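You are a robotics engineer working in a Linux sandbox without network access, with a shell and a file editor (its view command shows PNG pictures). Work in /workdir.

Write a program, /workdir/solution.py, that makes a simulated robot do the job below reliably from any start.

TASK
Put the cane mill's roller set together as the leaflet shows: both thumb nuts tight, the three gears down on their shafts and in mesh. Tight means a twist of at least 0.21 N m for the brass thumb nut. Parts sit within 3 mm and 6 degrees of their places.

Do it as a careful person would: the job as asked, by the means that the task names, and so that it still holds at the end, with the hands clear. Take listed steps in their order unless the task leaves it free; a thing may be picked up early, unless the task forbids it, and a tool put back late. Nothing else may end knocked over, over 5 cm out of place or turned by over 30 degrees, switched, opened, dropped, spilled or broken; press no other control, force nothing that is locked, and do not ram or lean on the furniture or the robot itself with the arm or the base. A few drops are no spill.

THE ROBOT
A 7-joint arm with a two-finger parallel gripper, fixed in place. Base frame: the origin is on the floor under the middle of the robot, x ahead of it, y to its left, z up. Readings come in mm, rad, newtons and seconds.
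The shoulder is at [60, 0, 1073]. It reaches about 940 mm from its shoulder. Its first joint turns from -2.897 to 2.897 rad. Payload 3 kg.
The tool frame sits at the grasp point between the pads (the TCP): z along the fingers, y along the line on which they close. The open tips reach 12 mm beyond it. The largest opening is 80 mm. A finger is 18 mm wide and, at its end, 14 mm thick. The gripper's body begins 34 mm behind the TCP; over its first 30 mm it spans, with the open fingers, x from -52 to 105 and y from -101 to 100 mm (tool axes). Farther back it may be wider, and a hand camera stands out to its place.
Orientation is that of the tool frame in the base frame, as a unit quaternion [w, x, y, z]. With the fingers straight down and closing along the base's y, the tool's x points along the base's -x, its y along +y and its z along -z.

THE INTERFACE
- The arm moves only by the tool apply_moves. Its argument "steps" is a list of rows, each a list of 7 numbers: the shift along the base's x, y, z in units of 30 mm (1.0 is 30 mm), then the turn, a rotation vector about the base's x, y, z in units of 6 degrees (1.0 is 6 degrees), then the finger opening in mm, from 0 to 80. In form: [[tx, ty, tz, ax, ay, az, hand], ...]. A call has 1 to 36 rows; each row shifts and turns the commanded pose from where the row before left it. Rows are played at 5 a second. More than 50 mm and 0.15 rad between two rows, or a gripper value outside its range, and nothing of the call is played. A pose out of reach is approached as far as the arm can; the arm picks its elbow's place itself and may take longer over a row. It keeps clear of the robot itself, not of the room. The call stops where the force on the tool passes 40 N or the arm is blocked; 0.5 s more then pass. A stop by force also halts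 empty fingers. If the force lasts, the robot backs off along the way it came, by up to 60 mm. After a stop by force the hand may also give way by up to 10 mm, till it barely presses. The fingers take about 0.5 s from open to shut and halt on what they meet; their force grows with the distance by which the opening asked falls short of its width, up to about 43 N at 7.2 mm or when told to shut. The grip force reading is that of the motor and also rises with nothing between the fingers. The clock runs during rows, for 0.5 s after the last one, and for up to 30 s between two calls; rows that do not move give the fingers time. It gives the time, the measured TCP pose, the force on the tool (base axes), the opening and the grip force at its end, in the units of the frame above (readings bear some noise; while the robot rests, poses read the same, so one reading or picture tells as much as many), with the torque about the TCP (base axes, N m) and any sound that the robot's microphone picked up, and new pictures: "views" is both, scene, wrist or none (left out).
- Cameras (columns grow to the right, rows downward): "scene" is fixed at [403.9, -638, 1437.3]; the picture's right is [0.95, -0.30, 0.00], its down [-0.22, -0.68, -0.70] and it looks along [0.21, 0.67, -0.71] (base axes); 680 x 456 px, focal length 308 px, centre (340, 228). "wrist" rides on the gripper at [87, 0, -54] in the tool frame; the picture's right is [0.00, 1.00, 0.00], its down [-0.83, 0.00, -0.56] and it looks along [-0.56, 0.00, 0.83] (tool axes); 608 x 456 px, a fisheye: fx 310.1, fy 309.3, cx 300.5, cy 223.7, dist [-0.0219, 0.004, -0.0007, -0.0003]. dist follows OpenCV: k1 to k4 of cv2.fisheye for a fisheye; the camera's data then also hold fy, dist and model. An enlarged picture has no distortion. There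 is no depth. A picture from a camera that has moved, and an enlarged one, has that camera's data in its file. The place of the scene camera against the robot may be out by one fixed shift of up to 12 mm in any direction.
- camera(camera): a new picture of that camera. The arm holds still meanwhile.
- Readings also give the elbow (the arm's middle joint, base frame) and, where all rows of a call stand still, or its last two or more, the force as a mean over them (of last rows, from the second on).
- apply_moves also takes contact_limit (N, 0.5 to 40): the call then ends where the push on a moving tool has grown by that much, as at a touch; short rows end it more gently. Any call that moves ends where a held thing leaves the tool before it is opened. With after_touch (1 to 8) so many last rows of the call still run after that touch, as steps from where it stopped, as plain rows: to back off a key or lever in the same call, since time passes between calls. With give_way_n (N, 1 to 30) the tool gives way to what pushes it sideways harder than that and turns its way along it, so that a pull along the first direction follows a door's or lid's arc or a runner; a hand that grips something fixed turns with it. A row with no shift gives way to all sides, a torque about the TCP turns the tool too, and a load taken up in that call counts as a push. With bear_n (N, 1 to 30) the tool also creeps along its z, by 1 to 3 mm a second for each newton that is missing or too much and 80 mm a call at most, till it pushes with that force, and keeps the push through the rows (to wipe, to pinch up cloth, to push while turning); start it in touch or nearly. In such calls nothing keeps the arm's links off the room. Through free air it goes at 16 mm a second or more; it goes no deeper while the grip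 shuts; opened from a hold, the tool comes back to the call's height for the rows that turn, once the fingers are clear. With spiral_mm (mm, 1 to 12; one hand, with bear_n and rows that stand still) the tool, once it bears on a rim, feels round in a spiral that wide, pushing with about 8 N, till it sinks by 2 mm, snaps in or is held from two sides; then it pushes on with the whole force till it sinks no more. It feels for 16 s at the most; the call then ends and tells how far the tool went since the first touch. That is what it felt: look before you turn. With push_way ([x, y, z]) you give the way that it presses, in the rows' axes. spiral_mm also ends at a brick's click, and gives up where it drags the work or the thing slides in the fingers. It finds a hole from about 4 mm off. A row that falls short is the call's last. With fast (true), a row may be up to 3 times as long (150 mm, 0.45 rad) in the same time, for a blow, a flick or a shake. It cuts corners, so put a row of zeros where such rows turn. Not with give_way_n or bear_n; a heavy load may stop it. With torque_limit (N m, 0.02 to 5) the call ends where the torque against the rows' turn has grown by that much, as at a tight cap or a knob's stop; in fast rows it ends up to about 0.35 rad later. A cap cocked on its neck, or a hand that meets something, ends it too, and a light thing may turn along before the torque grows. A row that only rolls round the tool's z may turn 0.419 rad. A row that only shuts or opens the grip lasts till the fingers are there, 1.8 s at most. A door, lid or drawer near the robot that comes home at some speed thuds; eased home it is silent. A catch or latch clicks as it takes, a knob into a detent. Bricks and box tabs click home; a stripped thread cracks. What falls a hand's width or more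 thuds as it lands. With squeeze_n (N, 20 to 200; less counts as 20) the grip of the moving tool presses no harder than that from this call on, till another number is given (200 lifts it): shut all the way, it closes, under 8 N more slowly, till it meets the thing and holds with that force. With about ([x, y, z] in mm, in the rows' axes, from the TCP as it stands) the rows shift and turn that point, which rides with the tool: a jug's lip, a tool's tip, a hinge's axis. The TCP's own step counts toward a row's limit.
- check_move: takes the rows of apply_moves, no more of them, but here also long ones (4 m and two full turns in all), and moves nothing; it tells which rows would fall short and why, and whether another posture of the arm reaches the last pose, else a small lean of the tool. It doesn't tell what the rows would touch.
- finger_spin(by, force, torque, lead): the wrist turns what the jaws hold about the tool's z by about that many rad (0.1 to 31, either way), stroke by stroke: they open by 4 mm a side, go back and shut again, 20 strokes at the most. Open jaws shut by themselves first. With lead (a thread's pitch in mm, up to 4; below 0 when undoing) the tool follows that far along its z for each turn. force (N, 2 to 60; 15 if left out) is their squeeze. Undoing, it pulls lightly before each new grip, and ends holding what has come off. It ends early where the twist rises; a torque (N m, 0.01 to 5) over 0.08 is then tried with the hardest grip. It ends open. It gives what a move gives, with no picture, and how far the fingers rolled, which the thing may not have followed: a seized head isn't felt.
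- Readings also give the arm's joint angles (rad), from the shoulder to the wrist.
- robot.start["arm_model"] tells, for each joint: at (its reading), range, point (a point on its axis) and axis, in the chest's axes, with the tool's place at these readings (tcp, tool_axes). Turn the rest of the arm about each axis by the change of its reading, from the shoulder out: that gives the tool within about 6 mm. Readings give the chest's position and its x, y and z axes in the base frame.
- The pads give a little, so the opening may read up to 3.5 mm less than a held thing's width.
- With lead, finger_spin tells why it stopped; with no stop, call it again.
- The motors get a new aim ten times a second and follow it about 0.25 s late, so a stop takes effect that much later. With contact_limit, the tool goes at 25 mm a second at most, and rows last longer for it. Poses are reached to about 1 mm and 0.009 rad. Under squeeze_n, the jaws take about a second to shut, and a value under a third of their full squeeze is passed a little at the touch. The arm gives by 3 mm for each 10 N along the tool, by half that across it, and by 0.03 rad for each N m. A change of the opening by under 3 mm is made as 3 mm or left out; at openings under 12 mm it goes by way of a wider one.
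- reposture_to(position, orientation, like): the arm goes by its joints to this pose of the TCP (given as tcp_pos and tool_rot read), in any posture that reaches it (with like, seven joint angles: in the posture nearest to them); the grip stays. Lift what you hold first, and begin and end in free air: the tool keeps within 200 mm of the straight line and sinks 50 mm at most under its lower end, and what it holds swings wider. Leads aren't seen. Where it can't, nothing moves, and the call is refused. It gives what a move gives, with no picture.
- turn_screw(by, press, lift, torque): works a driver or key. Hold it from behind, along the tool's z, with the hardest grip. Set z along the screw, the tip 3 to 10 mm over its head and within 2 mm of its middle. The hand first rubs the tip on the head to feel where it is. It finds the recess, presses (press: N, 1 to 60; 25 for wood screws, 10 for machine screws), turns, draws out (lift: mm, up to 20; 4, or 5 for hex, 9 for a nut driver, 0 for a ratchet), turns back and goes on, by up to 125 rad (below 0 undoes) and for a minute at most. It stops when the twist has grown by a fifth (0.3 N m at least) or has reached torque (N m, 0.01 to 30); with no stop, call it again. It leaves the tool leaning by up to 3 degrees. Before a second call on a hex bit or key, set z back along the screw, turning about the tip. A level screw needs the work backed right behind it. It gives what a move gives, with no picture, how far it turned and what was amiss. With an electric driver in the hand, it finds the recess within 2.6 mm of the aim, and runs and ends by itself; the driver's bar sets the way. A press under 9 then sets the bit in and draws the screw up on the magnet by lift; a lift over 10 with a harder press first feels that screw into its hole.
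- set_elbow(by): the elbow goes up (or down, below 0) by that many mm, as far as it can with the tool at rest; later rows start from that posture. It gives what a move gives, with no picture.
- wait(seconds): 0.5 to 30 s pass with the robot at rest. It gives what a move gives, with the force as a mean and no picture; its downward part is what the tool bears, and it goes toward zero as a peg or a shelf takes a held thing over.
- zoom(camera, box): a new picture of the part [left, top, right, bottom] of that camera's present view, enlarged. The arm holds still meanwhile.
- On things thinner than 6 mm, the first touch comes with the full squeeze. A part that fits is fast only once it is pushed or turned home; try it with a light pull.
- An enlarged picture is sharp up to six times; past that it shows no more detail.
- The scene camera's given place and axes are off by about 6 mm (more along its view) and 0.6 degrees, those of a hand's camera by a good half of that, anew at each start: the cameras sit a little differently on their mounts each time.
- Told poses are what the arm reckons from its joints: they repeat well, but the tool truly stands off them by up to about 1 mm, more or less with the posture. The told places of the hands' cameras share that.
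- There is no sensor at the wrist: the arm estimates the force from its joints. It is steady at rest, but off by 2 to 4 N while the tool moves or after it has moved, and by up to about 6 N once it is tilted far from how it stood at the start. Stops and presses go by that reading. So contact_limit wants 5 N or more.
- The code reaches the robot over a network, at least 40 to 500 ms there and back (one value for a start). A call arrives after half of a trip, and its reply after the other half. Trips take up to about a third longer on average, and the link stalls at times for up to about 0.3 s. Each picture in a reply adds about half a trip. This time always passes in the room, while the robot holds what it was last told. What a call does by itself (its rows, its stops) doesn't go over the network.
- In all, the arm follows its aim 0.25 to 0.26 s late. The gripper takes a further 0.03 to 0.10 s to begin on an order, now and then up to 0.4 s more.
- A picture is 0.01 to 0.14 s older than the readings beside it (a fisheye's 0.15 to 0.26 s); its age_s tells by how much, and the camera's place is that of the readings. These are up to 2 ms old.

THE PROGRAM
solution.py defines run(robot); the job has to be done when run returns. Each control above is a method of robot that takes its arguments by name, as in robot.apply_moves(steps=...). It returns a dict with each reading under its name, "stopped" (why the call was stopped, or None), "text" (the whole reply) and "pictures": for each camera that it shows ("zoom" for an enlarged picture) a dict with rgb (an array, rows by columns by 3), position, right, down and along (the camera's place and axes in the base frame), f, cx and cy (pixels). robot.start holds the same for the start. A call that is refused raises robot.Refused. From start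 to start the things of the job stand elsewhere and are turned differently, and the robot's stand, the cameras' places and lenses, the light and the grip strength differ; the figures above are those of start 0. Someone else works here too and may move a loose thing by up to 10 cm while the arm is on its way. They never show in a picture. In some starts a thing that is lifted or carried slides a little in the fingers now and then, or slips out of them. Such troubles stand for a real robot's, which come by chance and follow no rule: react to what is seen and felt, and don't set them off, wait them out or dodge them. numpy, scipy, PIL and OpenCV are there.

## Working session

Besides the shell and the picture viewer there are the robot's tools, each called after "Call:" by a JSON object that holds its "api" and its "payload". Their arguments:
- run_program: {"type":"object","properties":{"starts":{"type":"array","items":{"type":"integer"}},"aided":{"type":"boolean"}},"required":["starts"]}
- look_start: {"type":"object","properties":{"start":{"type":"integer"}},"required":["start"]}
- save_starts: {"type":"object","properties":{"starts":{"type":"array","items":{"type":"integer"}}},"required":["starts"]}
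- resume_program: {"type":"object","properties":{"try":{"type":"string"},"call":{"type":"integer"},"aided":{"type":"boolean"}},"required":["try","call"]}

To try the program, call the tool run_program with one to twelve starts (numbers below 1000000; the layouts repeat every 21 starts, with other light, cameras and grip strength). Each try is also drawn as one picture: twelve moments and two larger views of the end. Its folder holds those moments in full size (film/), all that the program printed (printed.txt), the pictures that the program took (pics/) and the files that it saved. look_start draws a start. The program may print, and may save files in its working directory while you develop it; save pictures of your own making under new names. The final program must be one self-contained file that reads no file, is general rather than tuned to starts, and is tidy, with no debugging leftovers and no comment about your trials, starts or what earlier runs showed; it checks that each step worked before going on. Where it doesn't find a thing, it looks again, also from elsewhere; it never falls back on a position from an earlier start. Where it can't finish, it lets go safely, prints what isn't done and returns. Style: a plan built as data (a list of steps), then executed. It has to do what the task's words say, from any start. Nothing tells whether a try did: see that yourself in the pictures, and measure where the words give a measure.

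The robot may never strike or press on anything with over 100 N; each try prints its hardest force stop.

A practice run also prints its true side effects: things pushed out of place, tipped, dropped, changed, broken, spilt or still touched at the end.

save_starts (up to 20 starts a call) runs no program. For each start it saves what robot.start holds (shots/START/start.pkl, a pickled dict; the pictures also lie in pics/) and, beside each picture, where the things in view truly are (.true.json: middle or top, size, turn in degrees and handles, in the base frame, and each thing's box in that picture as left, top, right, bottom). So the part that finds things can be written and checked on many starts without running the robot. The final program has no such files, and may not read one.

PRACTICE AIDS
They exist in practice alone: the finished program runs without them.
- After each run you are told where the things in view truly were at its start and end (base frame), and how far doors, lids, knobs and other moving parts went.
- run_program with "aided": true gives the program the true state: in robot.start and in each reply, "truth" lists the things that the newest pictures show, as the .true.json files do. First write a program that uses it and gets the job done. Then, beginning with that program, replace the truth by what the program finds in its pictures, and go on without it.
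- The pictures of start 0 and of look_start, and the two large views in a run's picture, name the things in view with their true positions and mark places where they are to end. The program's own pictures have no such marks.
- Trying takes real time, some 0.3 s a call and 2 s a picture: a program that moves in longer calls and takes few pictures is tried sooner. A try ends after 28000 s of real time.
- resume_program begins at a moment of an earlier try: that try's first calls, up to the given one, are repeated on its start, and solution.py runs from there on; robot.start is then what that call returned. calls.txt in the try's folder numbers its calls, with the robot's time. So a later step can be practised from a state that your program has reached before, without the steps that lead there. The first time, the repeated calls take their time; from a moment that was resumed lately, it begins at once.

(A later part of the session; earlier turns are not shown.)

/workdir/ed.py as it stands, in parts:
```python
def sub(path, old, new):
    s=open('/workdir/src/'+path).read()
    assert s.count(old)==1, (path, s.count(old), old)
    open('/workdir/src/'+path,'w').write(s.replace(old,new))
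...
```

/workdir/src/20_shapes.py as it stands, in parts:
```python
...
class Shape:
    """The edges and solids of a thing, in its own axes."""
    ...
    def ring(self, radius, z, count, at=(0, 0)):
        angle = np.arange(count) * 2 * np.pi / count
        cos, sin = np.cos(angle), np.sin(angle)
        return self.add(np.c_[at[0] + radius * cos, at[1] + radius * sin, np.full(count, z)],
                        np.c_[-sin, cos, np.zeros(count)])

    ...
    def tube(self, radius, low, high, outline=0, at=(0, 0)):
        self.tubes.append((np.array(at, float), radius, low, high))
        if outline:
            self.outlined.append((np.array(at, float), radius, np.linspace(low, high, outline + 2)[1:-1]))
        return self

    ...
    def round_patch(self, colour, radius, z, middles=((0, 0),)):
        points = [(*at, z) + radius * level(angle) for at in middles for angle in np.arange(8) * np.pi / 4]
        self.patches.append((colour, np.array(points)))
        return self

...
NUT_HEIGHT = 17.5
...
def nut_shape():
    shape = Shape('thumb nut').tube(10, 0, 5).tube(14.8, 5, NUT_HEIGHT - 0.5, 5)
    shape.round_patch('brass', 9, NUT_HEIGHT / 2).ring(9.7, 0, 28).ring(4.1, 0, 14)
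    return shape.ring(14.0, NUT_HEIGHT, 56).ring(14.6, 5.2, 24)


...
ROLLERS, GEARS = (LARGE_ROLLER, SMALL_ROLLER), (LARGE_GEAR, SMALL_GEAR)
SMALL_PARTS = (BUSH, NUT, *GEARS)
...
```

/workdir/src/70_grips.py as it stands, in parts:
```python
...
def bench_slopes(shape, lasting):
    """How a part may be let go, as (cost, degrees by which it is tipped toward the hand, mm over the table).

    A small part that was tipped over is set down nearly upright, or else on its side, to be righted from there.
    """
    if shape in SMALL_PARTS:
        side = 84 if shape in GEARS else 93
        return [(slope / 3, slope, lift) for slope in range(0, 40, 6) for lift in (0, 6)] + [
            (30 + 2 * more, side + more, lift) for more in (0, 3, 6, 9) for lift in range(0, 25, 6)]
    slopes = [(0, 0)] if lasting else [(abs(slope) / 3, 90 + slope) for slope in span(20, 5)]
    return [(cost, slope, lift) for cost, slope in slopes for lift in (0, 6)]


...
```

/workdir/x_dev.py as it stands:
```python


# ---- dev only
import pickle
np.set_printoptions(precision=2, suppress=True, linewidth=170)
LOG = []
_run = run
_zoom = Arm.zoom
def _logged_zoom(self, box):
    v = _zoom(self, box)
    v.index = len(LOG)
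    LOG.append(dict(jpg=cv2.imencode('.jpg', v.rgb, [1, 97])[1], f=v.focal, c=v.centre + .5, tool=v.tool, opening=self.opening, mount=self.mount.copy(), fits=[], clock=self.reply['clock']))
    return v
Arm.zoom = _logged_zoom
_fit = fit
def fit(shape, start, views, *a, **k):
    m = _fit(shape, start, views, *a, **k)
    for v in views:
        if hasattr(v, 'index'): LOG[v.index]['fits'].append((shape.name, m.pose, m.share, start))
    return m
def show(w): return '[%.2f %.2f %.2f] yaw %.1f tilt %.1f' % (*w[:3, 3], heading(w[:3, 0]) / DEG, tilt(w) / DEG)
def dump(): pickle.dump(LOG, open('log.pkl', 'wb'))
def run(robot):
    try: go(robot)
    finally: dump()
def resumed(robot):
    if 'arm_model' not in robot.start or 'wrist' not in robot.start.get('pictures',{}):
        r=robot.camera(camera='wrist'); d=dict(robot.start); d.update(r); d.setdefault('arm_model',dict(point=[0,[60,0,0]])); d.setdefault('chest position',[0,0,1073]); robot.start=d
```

```bash
cd /workdir && cat src/80_fitter.py; cat x_dev.py x_log.py
```

```text
# ---------------------------------------------------------------- fitting the parts

SEATED = 3.5
NUT_DROP, NUT_TWIST = 1.25 * STROKE / (2 * np.pi), 0.23
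TAPS = [1.2 * level(angle * DEG) for angle in (0, 180, 90, 270, 45, 225)]
STRADDLE = 20.0
ATTEMPTS = 8


class Fitter:
    """Carries out the steps of the plan."""

    def __init__(self, robot):
        self.arm = Arm(robot)
        self.scene = Scene(self.arm)
        self.hand = Hand(self.scene)

    def carry_out(self, step):
        """After a trouble the step is begun again, after every second one with a fresh grip."""
        self.scene.unwind()
        for attempt in range(ATTEMPTS):
            try:
                if attempt:
                    self.hand.recover()
                if attempt % 2 == 0 and self.scene.held:
                    self.hand.set_down()
                return step.action(self, step)
            except Trouble as trouble:
                print(f'{step.name}: {trouble}')
        raise Trouble(f'{step.name} did not work out')

    def leave(self):
        """Sets down what is still in the fingers and takes the hand clear."""
        scene, arm = self.scene, self.arm
        if arm.hand == 0:
            self.hand.recover()
        if scene.held:
            self.hand.set_down()
        if scene.frame is not None:
            scene.travel(arm.station(arm.bearing(scene.frame[:3, 3]), 450, scene.level + 330), opening=80)

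    # Finding the places

    def fitted_on(self, step, shapes):
        """The index of the fitted part of those kinds that is nearest to the step's seat."""
        fitted = self.scene.fitted
        return min((k for k in range(len(fitted)) if fitted[k][0] in shapes), key=lambda k: apart(fitted[k][1], step.seat))

    def remeasure(self, index, middle, half):
        """Measures a fitted part again from a view of the spot at that height on it; gives its pose."""
        scene = self.scene
        shape, where = scene.fitted[index]
        view = self.arm.look(carry(scene.frame @ where, middle * UP), half)
        blockers = scene.assembly()[:index + 1] + scene.assembly()[index + 2:] + scene.in_hand(view.tool)
        match = locate(shape, scene.frame @ levelled(where), [view], 6, np.pi, blockers=blockers)
        if match.share > 0.55 and match.count > 20:
            scene.fitted[index] = shape, inverse(scene.frame) @ match.pose
        return scene.frame @ scene.fitted[index][1]

    def goals(self, step):
        """The poses in which a part would do on its seat."""
        seat = self.scene.frame @ step.seat
        if step.shape in GEARS:
            square = self.scene.frame @ self.scene.fitted[self.fitted_on(step, ROLLERS)][1]
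            seat = flat(*square[:2, 3], seat[2, 3], heading(square[:3, 0]))
        if step.shape is BUSH:
            seat = shifted(seat, BUSH_BODY * UP)
        if step.shape is NUT:
            return [(0, pose(seat[:3, 3], (self.hand.wound(seat[:3, 3], WOUND_UP) @ self.scene.held.pose)[:3, :3]))]
        return [(0, seat @ turned) for turned in all_round(1 if step.shape is PLATE else 4 if step.shape in GEARS else 36)]

    def goal_for(self, step):
        """The goal and the opening to let go with; None if the part has to be taken in another grip."""
        hold = self.scene.held.pose
        askew = (step.shape in (NUT, BUSH) and lean_of(hold) > 3 * DEG
                 or step.shape is NUT and np.linalg.norm(hold[:2, 3]) > 1.5)
        if self.hand.grip.lasting and not askew:
            return choose_goal(self.scene, self.goals(step), self.hand.grip.width)
        return None

    def fetch(self, step):
        """Takes a part and brings it within sight of its seat; gives its goal and the opening to let go with."""
        scene, hand = self.scene, self.hand
        for _ in range(4):
            if not scene.held:
                hand.take(step.shape, scene.frame @ step.seat)
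            choice = self.goal_for(step)
            if choice:
                mark = carry(scene.frame, (*step.seat[:2, 3], ROLLER_FOOT + ROLLER_LENGTH))
                scene.follow_frame(hand.tool_for(choice[0]), mark if step.shape in (BUSH, *GEARS) else None)
                if step.shape in (BUSH, *GEARS):
                    self.remeasure(self.fitted_on(step, ROLLERS), ROLLER_LENGTH - 7, 18)
                if step.shape is SMALL_GEAR:
                    self.remeasure(self.fitted_on(step, [LARGE_GEAR]), GEAR_THICK, 42)
                hand.measure()
                choice = self.goal_for(step)
            if choice:
                return choice
            hand.set_down()
        raise Trouble(f'no grip on the {step.shape.name} reaches its seat')

    # Feeling the way in

    def bring(self, goal, height):
        self.scene.travel(self.hand.tool_for(goal, height))
        self.line_up(goal, height)

    def line_up(self, goal, height):
        """Makes up for how the part has slid in the fingers on its way to a height over its goal."""
        for _ in range(2):
            if self.hand.measure() < 0.4:
                break
            self.arm.reach(self.hand.tool_for(goal, height))

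    def feel_in(self, goal, depth, spiral):
        """Lowers the part to a height over its goal.  Where it catches, it taps round, then feels in a spiral."""
        arm, hand = self.arm, self.hand
        height = hand.lower(goal, depth - SEATED)
        for count, aside in enumerate(TAPS):
            if height < depth + SEATED:
                return
            hand.lower(shifted(goal, aside), height + 2)
            if count % 3 == 0 and hand.measure() > 0.8:
                arm.go(hand.tool_for(shifted(goal, aside), hand.height_over(goal)), contact_limit=10)
            height = hand.lower(shifted(goal, aside), depth - SEATED, limit=6.5 + count)
        if height > depth + SEATED:
            hand.lower(goal, height + 1)
            arm.play([arm.aim] * 2, bear_n=spiral, spiral_mm=2.5, push_way=[0, 0, -1])
            height = hand.lower(goal, depth - SEATED)
        if height > depth + SEATED:
            raise Trouble(f'the {self.scene.held.shape.name} caught {height:.0f} mm over its seat')

    def confirm(self, step, goal, part):
        """Looks at a part that was let go on its seat, and counts it as fitted if it is down there."""
        scene, shape = self.scene, step.shape
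        view = self.arm.look(carry(goal, shape.middle), shape.size + 12)
        blockers, play = scene.things(but=part), 3 * DEG if shape in (*ROLLERS, PLATE) else 0.001
        starts = [goal @ pose(axes=turn(way)) for way in square_grid(play, 1.5 * DEG)]
        guess, _ = best_of(shape, [view], starts, np.outer(np.arange(-2, 36), UP), 1.5, blockers)
        match = fit(shape, guess, [view], (0.2, 0.2, 3, play, play, 0.1), 2.5, blockers)
        if merit(shape, match, [view], blockers) < 0.42 or apart(match.pose, goal) > 4:
            raise Trouble(f'the {shape.name} does not show on its seat')
        part.pose = match.pose
        if (match.pose - goal)[2, 3] > SEATED:
            raise Trouble(f'the {shape.name} is not down on its seat')
        scene.loose.remove(part)
        yaw = heading((goal if shape is PLATE else match.pose)[:3, 0])
        scene.fitted.append((shape, inverse(scene.frame) @ flat(*goal[:3, 3], yaw)))

    def finish(self, step, goal, opening):
        if self.hand.lower(goal, -9, limit=8) < -6.5:
            raise Trouble(f'the {step.shape.name} found nothing to rest on')
        self.confirm(step, goal, self.hand.let_go(opening))

    # The actions

    def take_stock(self, step):
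        scene = self.scene
        views = scene.find_frame()
        scene.find_corner(views)
        scene.find_leaflet(views)
        scene.calibrate()
        scene.find_corner(views)
        views += scene.survey(*SURVEYS[0][1])
        scene.find_leaflet(views)
        scene.take_stock(views, scene.frame[:3, 3], 680)
        scene.find_trays(views)

    def stand_roller(self, step):
        goal, opening = self.fetch(step)
        alone = not self.scene.fitted
        self.bring(goal, 45 if alone else ROLLER_LENGTH + 15)
        if self.hand.lower(goal, 17, limit=9, stride=5) > 21:
            raise Trouble('the roller met something on its way down')
        self.line_up(goal, 17)
        self.feel_in(goal, 0, spiral=10)
        self.finish(step, goal, opening)

    def lay_plate(self, step):
        goal, opening = self.fetch(step)
        self.bring(goal, 40)
        self.feel_in(goal, 0, spiral=8)
        self.finish(step, goal, opening)

    def thread_bush(self, step):
        """Slides a bush down its shaft as far as it goes lightly, and lets it go there."""
        goal, opening = self.fetch(step)
        shaft = self.scene.frame @ self.scene.fitted[self.fitted_on(step, ROLLERS)][1]
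        over_shaft = pose((*shaft[:2, 3], goal[2, 3]), goal[:3, :3])
        self.bring(over_shaft, 33)
        self.feel_in(over_shaft, 16, spiral=6)
        self.hand.sink(over_shaft, 4)
        self.hand.sink(goal, -4.5)
        return self.hand.let_go(opening, BUSH_HEIGHT + 4)

    def press_bush(self, step):
        """Presses a bush home with the fingertips on its flange, one to each side of the shaft."""
        scene, arm = self.scene, self.arm
        seat = scene.frame @ step.seat
        down = [part for part in scene.loose if part.shape is BUSH and np.linalg.norm((part.pose - seat)[:3, 3]) < SEATED]
        part = down[0] if down else self.thread_bush(step)
        tips = carry(pose(axes=arm.aim[:3, :3]), (-np.clip(100 * arm.aim[2, 0], -PAD_HALF, PAD_HALF), 0, FINGERTIP))
        home = pose(seat[:3, 3] + BUSH_HEIGHT * UP - tips, arm.aim[:3, :3])
        arm.reach(shifted(home, max(part.pose[2, 3] - seat[2, 3] + 4, 10) * UP), opening=STRADDLE, stride=10)
        for push in (10, 20, 28):
            arm.go(shifted(home, -12 * UP), stride=0.9, contact_limit=push)
            height = (arm.tool - home)[2, 3]
            if height < 2.8:
                break
        part.pose = shifted(seat, (height - 1) * UP)
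        arm.reach(shifted(home, HOVER * UP), stride=15)
        if height > SEATED + 1:
            raise Trouble('the bush does not go home')
        self.confirm(step, seat, part)

    def mesh_gear(self, step):
        scene, hand = self.scene, self.hand
        goal, opening = self.fetch(step)
        self.bring(goal, 25)
        if step.shape is SMALL_GEAR:
            hand.lower(goal, 20)
            self.feel_in(goal, 13, spiral=8)
            driver = scene.fitted[self.fitted_on(step, [LARGE_GEAR])][1]
            yaw = heading(scene.frame[:3, 0]) - heading(driver[:3, 0]) * LARGE_GEAR.teeth / SMALL_GEAR.teeth
            if hand.height_over(goal) > 10.5:
                goal = goal @ spun(wrap(yaw - heading(goal[:3, 0]), 2 * np.pi / SMALL_GEAR.teeth))
                self.arm.go(hand.tool_for(goal, 13.5))
        self.feel_in(goal, 0, spiral=10)
        self.finish(step, goal, opening)

    def start_nut(self, step):
        """Sets a nut on its stud and gives it a first turn; gives the place of its foot once the thread has taken it."""
        scene, arm, hand = self.scene, self.arm, self.hand
        goal, _ = self.fetch(step)
        self.bring(goal, 12)
        height = hand.lower(goal, -2, stride=1.2)
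        if not 2 < height < 9:
            raise Trouble('the nut did not meet its stud')
        arm.go(shifted(arm.aim, -UP))
        arm.roll(STROKE, NUT_DROP)
        if not hand.held_fast():
            raise Trouble('the thread did not take the nut')
        arm.set_opening(NUT_OPENING)
        scene.held = None
        scene.fitted.append((NUT, step.seat))
        return goal[:3, 3] + (height - NUT_DROP) * UP

    def run_down(self, step, foot):
        """Turns a nut that stands between the open fingers till it has twice borne the twist; tells whether it has."""
        hand, borne = self.hand, 0
        seat = (self.scene.frame @ step.seat)[2, 3]
        for height in np.arange(max(foot[2] - seat, 0), -7 * NUT_DROP, -NUT_DROP):
            self.arm.wind(hand.wound(np.r_[foot[:2], seat + max(height, 0)], WOUND_UP))
            borne += height <= 0 and hand.resists(NUT_TWIST)
            hand.stroke(np.clip(height, 0, NUT_DROP))
            if borne == 2:
                return True
        return False

    def nut_on(self, step):
        """Looks at a nut on its stud from two sides; gives the place of its foot."""
        scene, views = self.scene, []
        seat = scene.frame @ step.seat
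        for twist in (-85 * DEG, 95 * DEG):
            scene.travel(backed(self.hand.wound(seat[:3, 3], twist), HOVER), NUT_OPENING)
            views.append(self.arm.look(carry(seat, NUT.middle), 40))
        blockers = scene.assembly()[:-1]
        match = locate(NUT, seat, views, 14, freedom=ANY_LEVEL, blockers=blockers, heights=(0, 2, 4, 6))
        if merit(NUT, match, views, blockers) < 0.42:
            scene.follow_frame(self.arm.aim)
            raise Trouble('the nut does not show on its stud')
        return match.pose[:3, 3]

    def screw_nut(self, step):
        """Runs a nut down till it bears the twist and is seen to sit on the plate."""
        scene, arm = self.scene, self.arm
        firm = scene.fitted[-1][1] is not step.seat and self.run_down(step, self.start_nut(step))
        for _ in range(3):
            foot = self.nut_on(step)
            if firm and foot[2] < (scene.frame @ step.seat)[2, 3] + 2.5:
                return
            tool = self.hand.wound(foot, 95 * DEG)
            arm.reach(backed(tool, CLOSE_UP))
            arm.go(tool, stride=8, contact_limit=10)
            firm = self.run_down(step, foot)
        if not firm:
            scene.fitted.pop()
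            scene.loose.append(Part(NUT, pose(foot)))
        raise Trouble('the nut does not come tight')


# ---------------------------------------------------------------- the plan

Step = namedtuple('Step', 'name action shape seat', defaults=(None, None))
GEAR_FOOT = ROLLER_FOOT + ROUND_TOP

PLAN = [
    Step('find the frame and the parts', Fitter.take_stock),
    Step('large roller', Fitter.stand_roller, LARGE_ROLLER, flat(*SHAFTS[0], ROLLER_FOOT)),
    Step('first small roller', Fitter.stand_roller, SMALL_ROLLER, flat(*SHAFTS[1], ROLLER_FOOT)),
    Step('second small roller', Fitter.stand_roller, SMALL_ROLLER, flat(*SHAFTS[2], ROLLER_FOOT)),
    Step('bearing plate', Fitter.lay_plate, PLATE, flat(0, 0, POST_TOP)),
    Step('first thumb nut', Fitter.screw_nut, NUT, flat(*POSTS[0], POST_TOP + PLATE_THICK)),
    Step('second thumb nut', Fitter.screw_nut, NUT, flat(*POSTS[1], POST_TOP + PLATE_THICK)),
    Step('bush of the large roller', Fitter.press_bush, BUSH, flat(*SHAFTS[0], POST_TOP)),
    Step('bush of the first small roller', Fitter.press_bush, BUSH, flat(*SHAFTS[1], POST_TOP)),
    Step('bush of the second small roller', Fitter.press_bush, BUSH, flat(*SHAFTS[2], POST_TOP)),
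    Step('large gear', Fitter.mesh_gear, LARGE_GEAR, flat(*SHAFTS[0], GEAR_FOOT)),
    Step('first small gear', Fitter.mesh_gear, SMALL_GEAR, flat(*SHAFTS[1], GEAR_FOOT)),
< truncated lines 312-397 >
... show(p.pose), _top()))
_wrap(Hand, 'approach', lambda s, r, *a: 'lean%.0f tw%.0f d%.0f lasting %s op%.0f' % (lean_of(r[1]) / DEG, s.arm.attitude(r[1])[2] / DEG, s.arm.stretch(r[1]), s.grip.lasting, s.arm.hand))
_wrap(Hand, 'measure', lambda s, r, *a: '%s slant %.1f moved %.2f %s' % (s.scene.held.pose[:3, 3], np.arctan2(-s.scene.held.pose[0, 2], -s.scene.held.pose[2, 2]) / DEG, r, _ms(2)))
_wrap(Hand, 'lower', lambda s, r, g, h, *a, **k: 'to %.1f: %s' % (h, (s.arm.tool @ s.scene.held.pose - g)[:3, 3]))
def _roll(s, r, a, adv=0):
    if a > 1 and s.hand == 0: return '%s F%s M%s op%.1f g%.0f miss %.1f %s' % (s.tool[:3, 3], s.force, np.array(s.reply['moment']), s.opening, s.reply['finger_force'], s.miss(s.aim)[1] / DEG, s.reply.get('sound') or '')
_wrap(Hand, 'held_fast', lambda s, r: str(r))
_wrap(Arm, 'reposture', lambda s, r, t: str(r) + str(s.reply['joint angles']))
_wrap(Fitter, 'nut_on', lambda s, r, st: '%s %s' % (r - (s.scene.frame @ st.seat)[:3, 3], _ms(1)))
_KNOWN = ('clock','tcp_pos','tool_rot','contact_force','mean force','moment','opening','finger_force','joint angles','elbow','chest position','chest axes','taken','stops so far',"joints allow a turn about the tool's z of")
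_read = Arm.read
def _logged_read(self, r):
    extra = [l for l in r.get('text', '').split('\n') if any(w in l for w in ('sound', 'hear', 'thud', 'click', 'crack', 'short', 'microph'))]
    if extra: say('t%d' % r['clock'], 'EXTRA', [l[:140] for l in extra], [k for k in r if k not in _KNOWN])
    return _read(self, r)
Arm.read = _logged_read
_wrap(Arm, 'roll', _roll); _wrap(Arm, 'stir', lambda s, r, m, rad: str(rad))
_wrap(Hand, 'resists', lambda s, r, *a: str(r))
_wrap(Hand, 'set_down'); _wrap(Hand, 'recover')
_wrap(Scene, 'follow_frame', lambda s, r, *a: '%s sh%.2f' % (show(s.frame), LOG[-1]['fits'][-1][2]))
_wrap(Scene, 'search', lambda s, r, sh, *a: '%s missing %d %s' % (sh.name, s.missing(sh), [show(p.pose) for p in s.loose if p.shape is sh]))
_wrap(Fitter, 'remeasure', lambda s, r, i, *a: '%s sh%.2f' % (show(s.scene.fitted[i][1]), LOG[-1]['fits'][-1][2]))
_wrap(Fitter, 'confirm', lambda s, r, st, g, p: '%s tilt %.1f %s' % ((p.pose - g)[:3, 3], tilt(p.pose) / DEG, _ms(1)))
def _state(f):
    sc = f.scene
    return dict(mount=f.arm.mount.copy(), level=sc.level, frame=sc.frame, leaflet=sc.leaflet, corner=sc.corner, wall=sc.wall, shoulder=f.arm.shoulder, trays=[(a.name, b) for a, b in sc.trays], loose=[(p.shape.name, p.pose) for p in sc.loose], fitted=[(a.name, b) for a, b in sc.fitted])
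_STATES = []
_CALLS = [0]
def _done(s, r, step):
    _STATES.append((step.name, _CALLS[0], _state(s))); pickle.dump(_STATES, open('states.pkl', 'wb'))
    dump(); return '===== %s done; call %d cpu %.0f rss %d dq %.0f' % (step.name, _CALLS[0], time.process_time(), resource.getrusage(0).ru_maxrss // 1024, (s.arm.reply['joint angles'][0] - s.arm.bearing(s.arm.tool[:3, 3])) / DEG) + (' missing %s' % {k.name: s.scene.missing(k) for k in STOCK if s.scene.missing(k)} if step.shape is None else '')
_wrap(Fitter, 'carry_out', _done)
def go(robot):
    for n in 'apply_moves zoom wait finger_spin camera reposture_to check_move set_elbow'.split():
        def counted(f):
            def g(*a, **k):
                _CALLS[0] += 1; return f(*a, **k)
            return g
        setattr(robot, n, counted(getattr(robot, n)))
    try: _run(robot)
    except Exception:
        say(traceback.format_exc()); raise
```

```bash
cd /workdir && tail -25 src/80_fitter.py; echo ------; cat x_dev.py; echo -----; head -30 x_log.py; cat c53.py; cat c14.py; cat /tmp/c14_new.txt | head -60
```

```text
    Step('bearing plate', Fitter.lay_plate, PLATE, flat(0, 0, POST_TOP)),
    Step('first thumb nut', Fitter.screw_nut, NUT, flat(*POSTS[0], POST_TOP + PLATE_THICK)),
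    Step('second thumb nut', Fitter.screw_nut, NUT, flat(*POSTS[1], POST_TOP + PLATE_THICK)),
    Step('bush of the large roller', Fitter.press_bush, BUSH, flat(*SHAFTS[0], POST_TOP)),
    Step('bush of the first small roller', Fitter.press_bush, BUSH, flat(*SHAFTS[1], POST_TOP)),
    Step('bush of the second small roller', Fitter.press_bush, BUSH, flat(*SHAFTS[2], POST_TOP)),
    Step('large gear', Fitter.mesh_gear, LARGE_GEAR, flat(*SHAFTS[0], GEAR_FOOT)),
    Step('first small gear', Fitter.mesh_gear, SMALL_GEAR, flat(*SHAFTS[1], GEAR_FOOT)),
    Step('second small gear', Fitter.mesh_gear, SMALL_GEAR, flat(*SHAFTS[2], GEAR_FOOT)),
]


def run(robot):
    fitter, left = Fitter(robot), list(PLAN)
    try:
        while left:
            fitter.carry_out(left[0])
            left.pop(0)
    except (Trouble, robot.Refused) as trouble:
        print(f'Stopped: {trouble}')
    try:
        fitter.leave()
    except (Trouble, robot.Refused) as trouble:
        print(f'The hand could not be taken clear: {trouble}')
    print('Not done: ' + ', '.join(step.name for step in left) if left else 'The roller set is assembled.')
------


# ---- dev only
import pickle
np.set_printoptions(precision=2, suppress=True, linewidth=170)
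LOG = []
_run = run
_zoom = Arm.zoom
def _logged_zoom(self, box):
    v = _zoom(self, box)
    v.index = len(LOG)
    LOG.append(dict(jpg=cv2.imencode('.jpg', v.rgb, [1, 97])[1], f=v.focal, c=v.centre + .5, tool=v.tool, opening=self.opening, mount=self.mount.copy(), fits=[], clock=self.reply['clock']))
    return v
Arm.zoom = _logged_zoom
_fit = fit
def fit(shape, start, views, *a, **k):
    m = _fit(shape, start, views, *a, **k)
    for v in views:
        if hasattr(v, 'index'): LOG[v.index]['fits'].append((shape.name, m.pose, m.share, start))
    return m
def show(w): return '[%.2f %.2f %.2f] yaw %.1f tilt %.1f' % (*w[:3, 3], heading(w[:3, 0]) / DEG, tilt(w) / DEG)
def dump(): pickle.dump(LOG, open('log.pkl', 'wb'))
def run(robot):
    try: go(robot)
    finally: dump()
def resumed(robot):
    if 'arm_model' not in robot.start or 'wrist' not in robot.start.get('pictures',{}):
        r=robot.camera(camera='wrist'); d=dict(robot.start); d.update(r); d.setdefault('arm_model',dict(point=[0,[60,0,0]])); d.setdefault('chest position',[0,0,1073]); robot.start=d
-----
# ---- dev logging
import time, traceback, resource
_LINES = []
def say(*a):
    _LINES.append(' '.join(str(x) for x in a))
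def dump():
    pickle.dump(LOG, open('log.pkl', 'wb')); open('log.txt', 'w').write('\n'.join(_LINES) + '\n')
def _wrap(cls, name, after=None):
    f = getattr(cls, name)
    def g(self, *a, **k):
        arm = self if isinstance(self, Arm) else self.arm
        try: r = f(self, *a, **k)
        except Trouble as e:
            
            if not hasattr(e, 'told'): say('t%d v%d' % (arm.reply['clock'], len(LOG) - 1), name, 'TROUBLE', e, _ms(2))
            e.told = 1; raise
        txt = after(self, r, *a, **k) if after else ''
        if txt is not None: say('t%d v%d' % (arm.reply['clock'], len(LOG) - 1), name, txt)
        return r
    setattr(cls, name, g)
def _st(arm): return '%s F%s op%.1f g%.0f %s' % (arm.tool[:3, 3], arm.force, arm.opening, arm.reply['finger_force'], arm.reply.get('sound') or '')
def _play(self, r, poses, **k):
    if r or k or self.reply.get('sound'): return '%s %s %s' % (k, _st(self) + (' M%s' % np.array(self.reply['moment']) if 'torque_limit' in k else ''), (r or '')[:90] if 'changed by as much' not in (r or '') else 'TOUCH')
_wrap(Arm, 'play', _play)
_merit = merit
_M = []
def merit(shape, match, views, blockers, **k):
    r = _merit(shape, match, views, blockers, **k); _M.append('%.2f' % r); return r
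def _ms(n):
    r = ','.join(_M[-n:]); del _M[:]; return 'm' + r
from c46 import *
import re
C=[]
V=loadlog('runs/045_start524'); C.append((np.array([143,729,759.]),[V[i] for i in (108,109,110,111,112)]))
for s,tt in (('502',376),('510',142),('514',568)):
    d='runs/044_start'+s; V=loadlog(d)
    for t,sh,near,c,tl,k in cases(d):
        if t==tt: C.append((c,[v for v in V if v.l['clock']>t+1 and v.shows(c[None],border=30).all()][:6]))
G=[]
for c,views in C:
    P=[shifted(w,c-carry(w,NUT.middle)) for w in tipped(NUT,90,0,36)]
    g,_=best_of(NUT,views,P,square_grid(2,1),1.5); G.append((g,views))
U=[]
for s in (521,525,528,529):
    d='runs/045_start%d'%s; V=loadlog(d)
    for l in open(d+'/log.txt'):
        m=re.match(r't\d+ v(\d+) sight thumb nut \[(.*?)\] yaw \S+ tilt 0.0',l)
        if m: U.append((pose(np.array(m[2].split(),float)),[V[int(m[1])]]))
U=U[::3]; print(len(U))
def make(rb,z0,zl,rl):
    s=Shape('thumb nut').tube(rb+.3,z0,zl-.2,2).tube(14.8,zl-.2,NUT_HEIGHT-.5,5)
    return s.round_patch('brass',9,NUT_HEIGHT/2).ring(rb,z0,28).ring(4.1,z0,14).ring(14.0,NUT_HEIGHT,56).ring(rl,zl,24)
def score(s):
    a=[merit(s,locate(s,g,v,2,0,FREE),v,()) for g,v in G]; b=[merit(s,fit(s,g,v,UPRIGHT,1),v,()) for g,v in U]
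    return np.round(a,2),round(np.mean(a),3),round(np.mean(b),3)
print('old',score(NUT))
for p in [(9.7,0,5.2,14.6),(9.7,0,6,14.6),(9.7,0,6.6,14.6),(9.7,0,7.2,14.6),(9.7,0,6.6,14.2),(9.7,0,6,14.2),(9.2,0,6.6,14.6),(8.8,0,6.6,14.6),(9.7,.7,6.6,14.6),(9.7,1.2,6.6,14.6),(9.2,.7,6.6,14.6)]: print(p,score(make(*p)),flush=True)
from dev import *
import time
SEATS=[(LARGE_ROLLER,flat(*SHAFTS[0],ROLLER_FOOT))]+[(SMALL_ROLLER,flat(*s,ROLLER_FOOT)) for s in SHAFTS[1:]]+[(PLATE,flat(0,0,POST_TOP))]+[(NUT,flat(*s,POST_TOP+6)) for s in POSTS]+[(BUSH,flat(*s,POST_TOP)) for s in SHAFTS]+[(g,flat(*s,123.3)) for g,s in zip((LARGE_GEAR,SMALL_GEAR,SMALL_GEAR),SHAFTS)]
for s in map(int,sys.argv[1:]):
    sc=stored_scene(s); arm=sc.arm; t0=time.time(); out=[]
    for sh,seat in SEATS:
        P=[p for p in sc.loose if p.shape is sh]; nm=sh.name[0]+sh.name.split()[-1][0]
        try: p,g,op=choose_grip(sc,P,sc.frame@seat,[])
        except Exception as e: out.append(nm+' NOGRIP'); sc.fitted.append((sh,seat)); continue
        t=p.pose@g.tool; room=np.sort(sc.hand_gaps(t,op)); txt=''
        if lean_of(t)>9*DEG or p.lying or op-g.girth<10 or arm.stretch(t)>712: txt+='%s lean%d tw%d d%d sp%d r%.1f%s'%('L' if p.lying else '',lean_of(t)/DEG,arm.attitude(t)[2]/DEG,arm.stretch(t),op-g.girth,room[0],'' if g.lasting else ' h%d g%d'%(g.tool[2,3],g.girth-g.width))
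        sc.loose.remove(p); arm.tool=t
        if not g.lasting:
            sc.held=Part(sh,centred(sh,inverse(g.tool))); r=choose_goal(sc,bench_goals(sc,True),g.width); txt+=' bench %s'%(r and (round(arm.distance(r[0][:3,3])),round(lean_of(r[0]@g.tool)/DEG)),)
        sc.held=Part(sh,inverse(g.tool if sh not in ROLLERS else grip_at((0,0,94),0)))
        n=1 if sh is PLATE else 4 if sh in GEARS else 36
        r=choose_goal(sc,[(0,sc.frame@seat@w) for w in all_round(n)],HANDLES[sh][0])
        if r is None: txt+=' NOGOAL bench %s'%(choose_goal(sc,bench_goals(sc,False),g.width) is not None)
        else:
            t=r[0]@inverse(sc.held.pose); room=np.sort(sc.hand_gaps(t,r[1]))
            if arm.stretch(t)>712 or room[0]<1.2: txt+=' >sp%d d%d r%.1f'%(r[1]-HANDLES[sh][0],arm.stretch(t),room[0])
        if txt: out.append(nm+' '+txt)
        sc.held=None; sc.fitted.append((sh,seat))
    print(s,' | '.join(out),'(%.0fs)'%(time.time()-t0),flush=True)
0 sr L lean31 tw33 d718 sp14 r4.3 h24 g5 bench None | bb  >sp14 d544 r0.0 | bb  >sp14 d504 r0.0 | bb  >sp14 d576 r0.0 (44s)
1 lr L lean3 tw109 d562 sp14 r5.0 | bb  >sp14 d524 r0.0 | bb  >sp14 d545 r0.0 | bb  >sp14 d477 r0.0 (45s)
2 sr  lean15 tw19 d705 sp14 r4.0 | bb  >sp14 d544 r0.0 | bb  >sp14 d510 r0.0 | bb  >sp14 d582 r0.0 (44s)
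3 lr L lean2 tw73 d397 sp14 r5.0 | sr L lean22 tw51 d705 sp14 r3.2 h36 g0 bench None | bb  >sp14 d575 r0.0 | bb  >sp14 d620 r0.0 | bb  >sp14 d599 r0.0 (42s)
4 sr  lean34 tw10 d708 sp14 r4.0 | sr L lean14 tw44 d713 sp14 r5.2 h49 g0 bench None | bp  NOGOAL bench False | tn  lean0 tw-39 d616 sp7 r3.0 | bb  >sp14 d620 r0.0 | bb  >sp14 d670 r0.0 | bb  >sp14 d632 r0.0 (41s)
5 tn  lean20 tw27 d705 sp14 r2.9 | tn  lean30 tw179 d712 sp14 r2.6 | bb  >sp14 d617 r0.0 | bb  >sp14 d664 r0.0 | bb  >sp14 d597 r0.0 (42s)
6 sr  lean14 tw16 d700 sp14 r4.0 | bb  >sp14 d537 r0.0 | bb  >sp14 d575 r0.0 | bb  >sp14 d573 r0.0 (42s)
7 bb  >sp14 d562 r0.0 | bb  >sp14 d513 r0.0 | bb  >sp14 d552 r0.0 (41s)
8 sr  lean24 tw7 d708 sp14 r4.0 | bb  >sp14 d481 r0.0 | bb  >sp14 d472 r0.0 | bb  >sp14 d531 r0.0 (39s)
9 sr  lean20 tw18 d707 sp14 r4.0 | sr NOGRIP | tn  lean10 tw17 d700 sp14 r4.1 | bb  >sp14 d518 r0.0 | bb  >sp14 d554 r0.0 | bb  >sp14 d482 r0.0 | sg  lean10 tw70 d426 sp14 r1.5 (44s)
10 bb  >sp14 d496 r0.0 | bb  >sp14 d511 r0.0 | bb  >sp14 d545 r0.0 (40s)
11 bb  >sp14 d471 r0.0 | bb  >sp14 d431 r0.0 | bb  >sp14 d503 r0.0 | sg  lean10 tw87 d548 sp14 r1.5 (50s)
13 sr L lean3 tw-21 d532 sp14 r5.0 | bb  >sp14 d566 r0.0 | bb  >sp14 d615 r0.0 | bb  >sp14 d553 r0.0 (42s)
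14 lr L lean3 tw3 d439 sp14 r5.0 | sr  lean9 tw23 d698 sp14 r4.0 | tn  lean10 tw20 d709 sp14 r2.0 | bb  >sp14 d552 r0.0 | bb  >sp14 d540 r0.0 | bb  >sp14 d601 r0.0 (43s)
15 lr L lean2 tw83 d459 sp14 r5.0 | sr L lean14 tw-44 d668 sp14 r5.0 | sr L lean19 tw42 d714 sp14 r4.2 h24 g0 bench None | bb  >sp14 d588 r0.0 | bb  >sp14 d543 r0.0 | bb  >sp14 d568 r0.0 (41s)
16 lr L lean1 tw77 d427 sp14 r5.0 | sr  lean29 tw22 d707 sp14 r4.0 | bp  lean4 tw-99 d712 sp14 r2.0 | tn  lean10 tw45 d712 sp14 r2.8 | bb  >sp14 d617 r0.0 | bb  >sp14 d567 r0.0 | bb  >sp14 d614 r0.0 (43s)
17 sr  lean24 tw15 d704 sp14 r4.0 | sr L lean15 tw56 d704 sp14 r5.2 h49 g0 bench None | bp  lean16 tw-21 d709 sp14 r2.0 | tn  >sp14 d715 r4.0 | bb  >sp14 d632 r0.0 | bb  >sp14 d589 r0.0 | bb  >sp14 d659 r0.0 (43s)
18 sr  lean19 tw18 d706 sp14 r4.0 | tn  lean0 tw17 d713 sp14 r3.1 | tn  lean9 tw53 d707 sp14 r3.4 | bb  >sp14 d585 r0.0 | bb  >sp14 d616 r0.0 | bb  >sp14 d544 r0.0 (43s)
19 sr  lean14 tw17 d709 sp14 r4.0 | bb  >sp14 d601 r0.0 | bb  >sp14 d556 r0.0 | bb  >sp14 d581 r0.0 (40s)
```

```bash
cd /workdir && export OMP_NUM_THREADS=1 OPENBLAS_NUM_THREADS=1 && cp -r src src_bak6 && cat ed.py && python3 - <<'E'
from ed import *
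sub('20_shapes.py',"""    shape = Shape('thumb nut').tube(10, 0, 5).tube(14.8, 5, NUT_HEIGHT - 0.5, 5)
    shape.round_patch('brass', 9, NUT_HEIGHT / 2).ring(9.7, 0, 28).ring(4.1, 0, 14)
    return shape.ring(14.0, NUT_HEIGHT, 56).ring(14.6, 5.2, 24)""",
"""    shape = Shape('thumb nut').tube(9.5, 0, 6.3, 2).tube(14.8, 6.3, NUT_HEIGHT - 0.5, 5)
    shape.round_patch('brass', 9, NUT_HEIGHT / 2).ring(9.2, 0.4, 28).ring(4.1, 0.4, 14)
    return shape.ring(14.0, NUT_HEIGHT, 56).ring(14.3, 6.5, 24)""")
sub('70_grips.py',"""    A small part that was tipped over is set down nearly upright, or else on its side, to be righted from there.
    \"\"\"
    if shape in SMALL_PARTS:
        side = 84 if shape in GEARS else 93
        return [(slope / 3, slope, lift) for slope in range(0, 40, 6) for lift in (0, 6)] + [
            (30 + 2 * more, side + more, lift) for more in (0, 3, 6, 9) for lift in range(0, 25, 6)]
""","""    A small part that was tipped over is set down nearly upright, or else on its side, to be righted from there,
    or at worst upside down again.
    \"\"\"
    if shape in SMALL_PARTS:
        side = 84 if shape in GEARS else 93
        upright = [(slope / 3, slope, lift) for slope in range(0, 40, 6) for lift in (0, 6)]
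        sideways = [(30 + 2 * more, side + more, lift) for more in (0, 3, 6, 9) for lift in range(0, 25, 6)]
        return upright + sideways + [(80, slope, 0) for slope in (160, 180)]
""")
E
cat dev.py | head -70; ./build.sh x_dev.py x_log.py; sed -i 's/^for p in .*$//' c53.py; python3 c53.py
```

```text
def sub(path, old, new):
    s=open('/workdir/src/'+path).read()
    assert s.count(old)==1, (path, s.count(old), old)
    open('/workdir/src/'+path,'w').write(s.replace(old,new))
def cut(path, start, end, new):
    s=open('/workdir/src/'+path).read()
    assert s.count(start)==1, (path, s.count(start), start)
    a=s.index(start); b=s.index(end,a) if end else len(s)
    open('/workdir/src/'+path,'w').write(s[:a]+new+s[b:])
"dev helpers: load the library, draw overlays"
import glob,pickle,sys,os
src=''.join(open(f).read() for f in sorted(glob.glob('/workdir/src/[1-8]*.py')))
exec(compile(src,'lib','exec'))
from mont import mont
np.set_printoptions(precision=2,suppress=True,linewidth=170)
def oldview(l,mount):
    p=l['pic']; A=np.array([p['right'],p['down'],p['along']]).T; R=turn(turn_of(A@HAND_CAMERA[:3,:3].T))
    t=pose((np.array(p['position'])-R@HAND_CAMERA[:3,3]+l['p'])/2,R)
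    v=View(p,np.zeros(6) if mount is None else mount,t,l.get('opening',80)); v.name=l['name']; return v
def overlay(v,items,gain=True):
    im=(np.sqrt(v.rgb[:,:,::-1]/255.)*255).astype(np.uint8).copy()
    for k,(s,w) in enumerate(items):
        P,T=s.edges(w,v.eye); P=P[v.shows(P)]
        for u in v.project(P): cv2.circle(im,(int(u[0]*8),int(u[1]*8)),11,[(0,0,255),(255,0,0),(0,255,255),(255,0,255)][k%4],-1,cv2.LINE_AA,3)
    return im
def show(w): return '[%.2f %.2f %.2f] yaw %.1f tilt %.1f'%(*w[:3,3],heading(w[:3,0])/DEG,tilt(w)/DEG)
SHAPES={s.name:s for s in globals().values() if isinstance(s,Shape)}
def loadlog(d):
    out=[]
    for i,l in enumerate(pickle.load(open(d+'/log.pkl','rb'))):
        c=l['tool']@HAND_CAMERA
        v=View(dict(rgb=cv2.imdecode(l['jpg'],1),f=l['f'],cx=l['c'][0],cy=l['c'][1],position=c[:3,3]),l['mount'],l['tool'],l['opening'])
        v.l=l; v.name=str(i); out.append(v)
    return out
def oldsurvey(s):
    L=pickle.load(open('/workdir/runs/%s_start%d/log.pkl'%('008' if s<10 else '009',s),'rb'))
    T={}
    for l in L:
        for t in l['truth'] or []: T[(t['name'],tuple(np.round(np.array(t['centre'])/8)))]=t
    return [oldview(l,None) for l in L if l['name'][0]=='z'],list(T.values())
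ALL=[s for s in range(20) if s!=12]
def survey(s):
    d='/workdir/runs/%s_start%d'%('019' if s in (1,8) or s>=10 else '018',s)
    V=loadlog(d); S=pickle.load(open(d+'/survey.pkl','rb')); mount=S['mount'].copy()
    for v in V: v.mount=mount
    if '018' in d:
        c='/workdir/runs/018_start%d/recal.pkl'%s
        if not os.path.exists(c):
            cal=[v for v in V if v.l['opening']<60]; fing=cal[1:8:2][:4]; near=[v for v in cal if v not in fing]
            for v in fing: v.hand=[]
            mount[:]=0; m=fit_mount(S['frame'],near,fing); print(s,show(m.pose),m.share); pickle.dump((mount,levelled(m.pose)),open(c,'wb'))
        mount[:],S['frame']=pickle.load(open(c,'rb'))
    T={}
    for t in S['truth']:
        if not any(n==t['name'] and np.linalg.norm(np.subtract(t['centre'],x['centre']))<8 for (n,_),x in T.items()): T[(t['name'],len(T))]=t
    S['truth']=list(T.values()); S['inner']=[V[i] for i in S['inner']]; S['outer']=[V[i] for i in S['outer']]; S['all']=V; S['mount']=mount
    return S
def fake_scene(S):
    arm=Arm.__new__(Arm); arm.shoulder=S['shoulder']; arm.mount=S['mount']; sc=Scene(arm); sc.frame=S['frame']; sc.level=sc.frame[2,3]; sc.corner=S['corner']; sc.wall=S['wall']; return sc
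def stored_scene(s):
    D=pickle.load(open('/workdir/sc/%d.pkl'%s,'rb')); sc=fake_scene(dict(D,mount=np.zeros(6))); sc.leaflet=D['leaflet']
    sc.loose=[Part(SHAPES[n],w) for n,w in D['loose']]; sc.trays=[([t for t in TRAYS if t.name==n][0],w) for n,w in D['trays']]; return sc
def state_scene(d,k):
    D=pickle.load(open(d+'/states.pkl','rb'))[k][2]; sc=fake_scene(D); sc.leaflet=D['leaflet']; sc.level=D['level']
    sc.loose=[Part(SHAPES[n],w) for n,w in D['loose']]; sc.fitted=[(SHAPES[n],w) for n,w in D['fitted']]; sc.trays=[([t for t in TRAYS if t.name==n][0],w) for n,w in D['trays']]; return sc
2225 solution.py
12
old (array([0.62, 0.59, 0.47, 0.6 ]), np.float64(0.571), np.float64(0.765))
```

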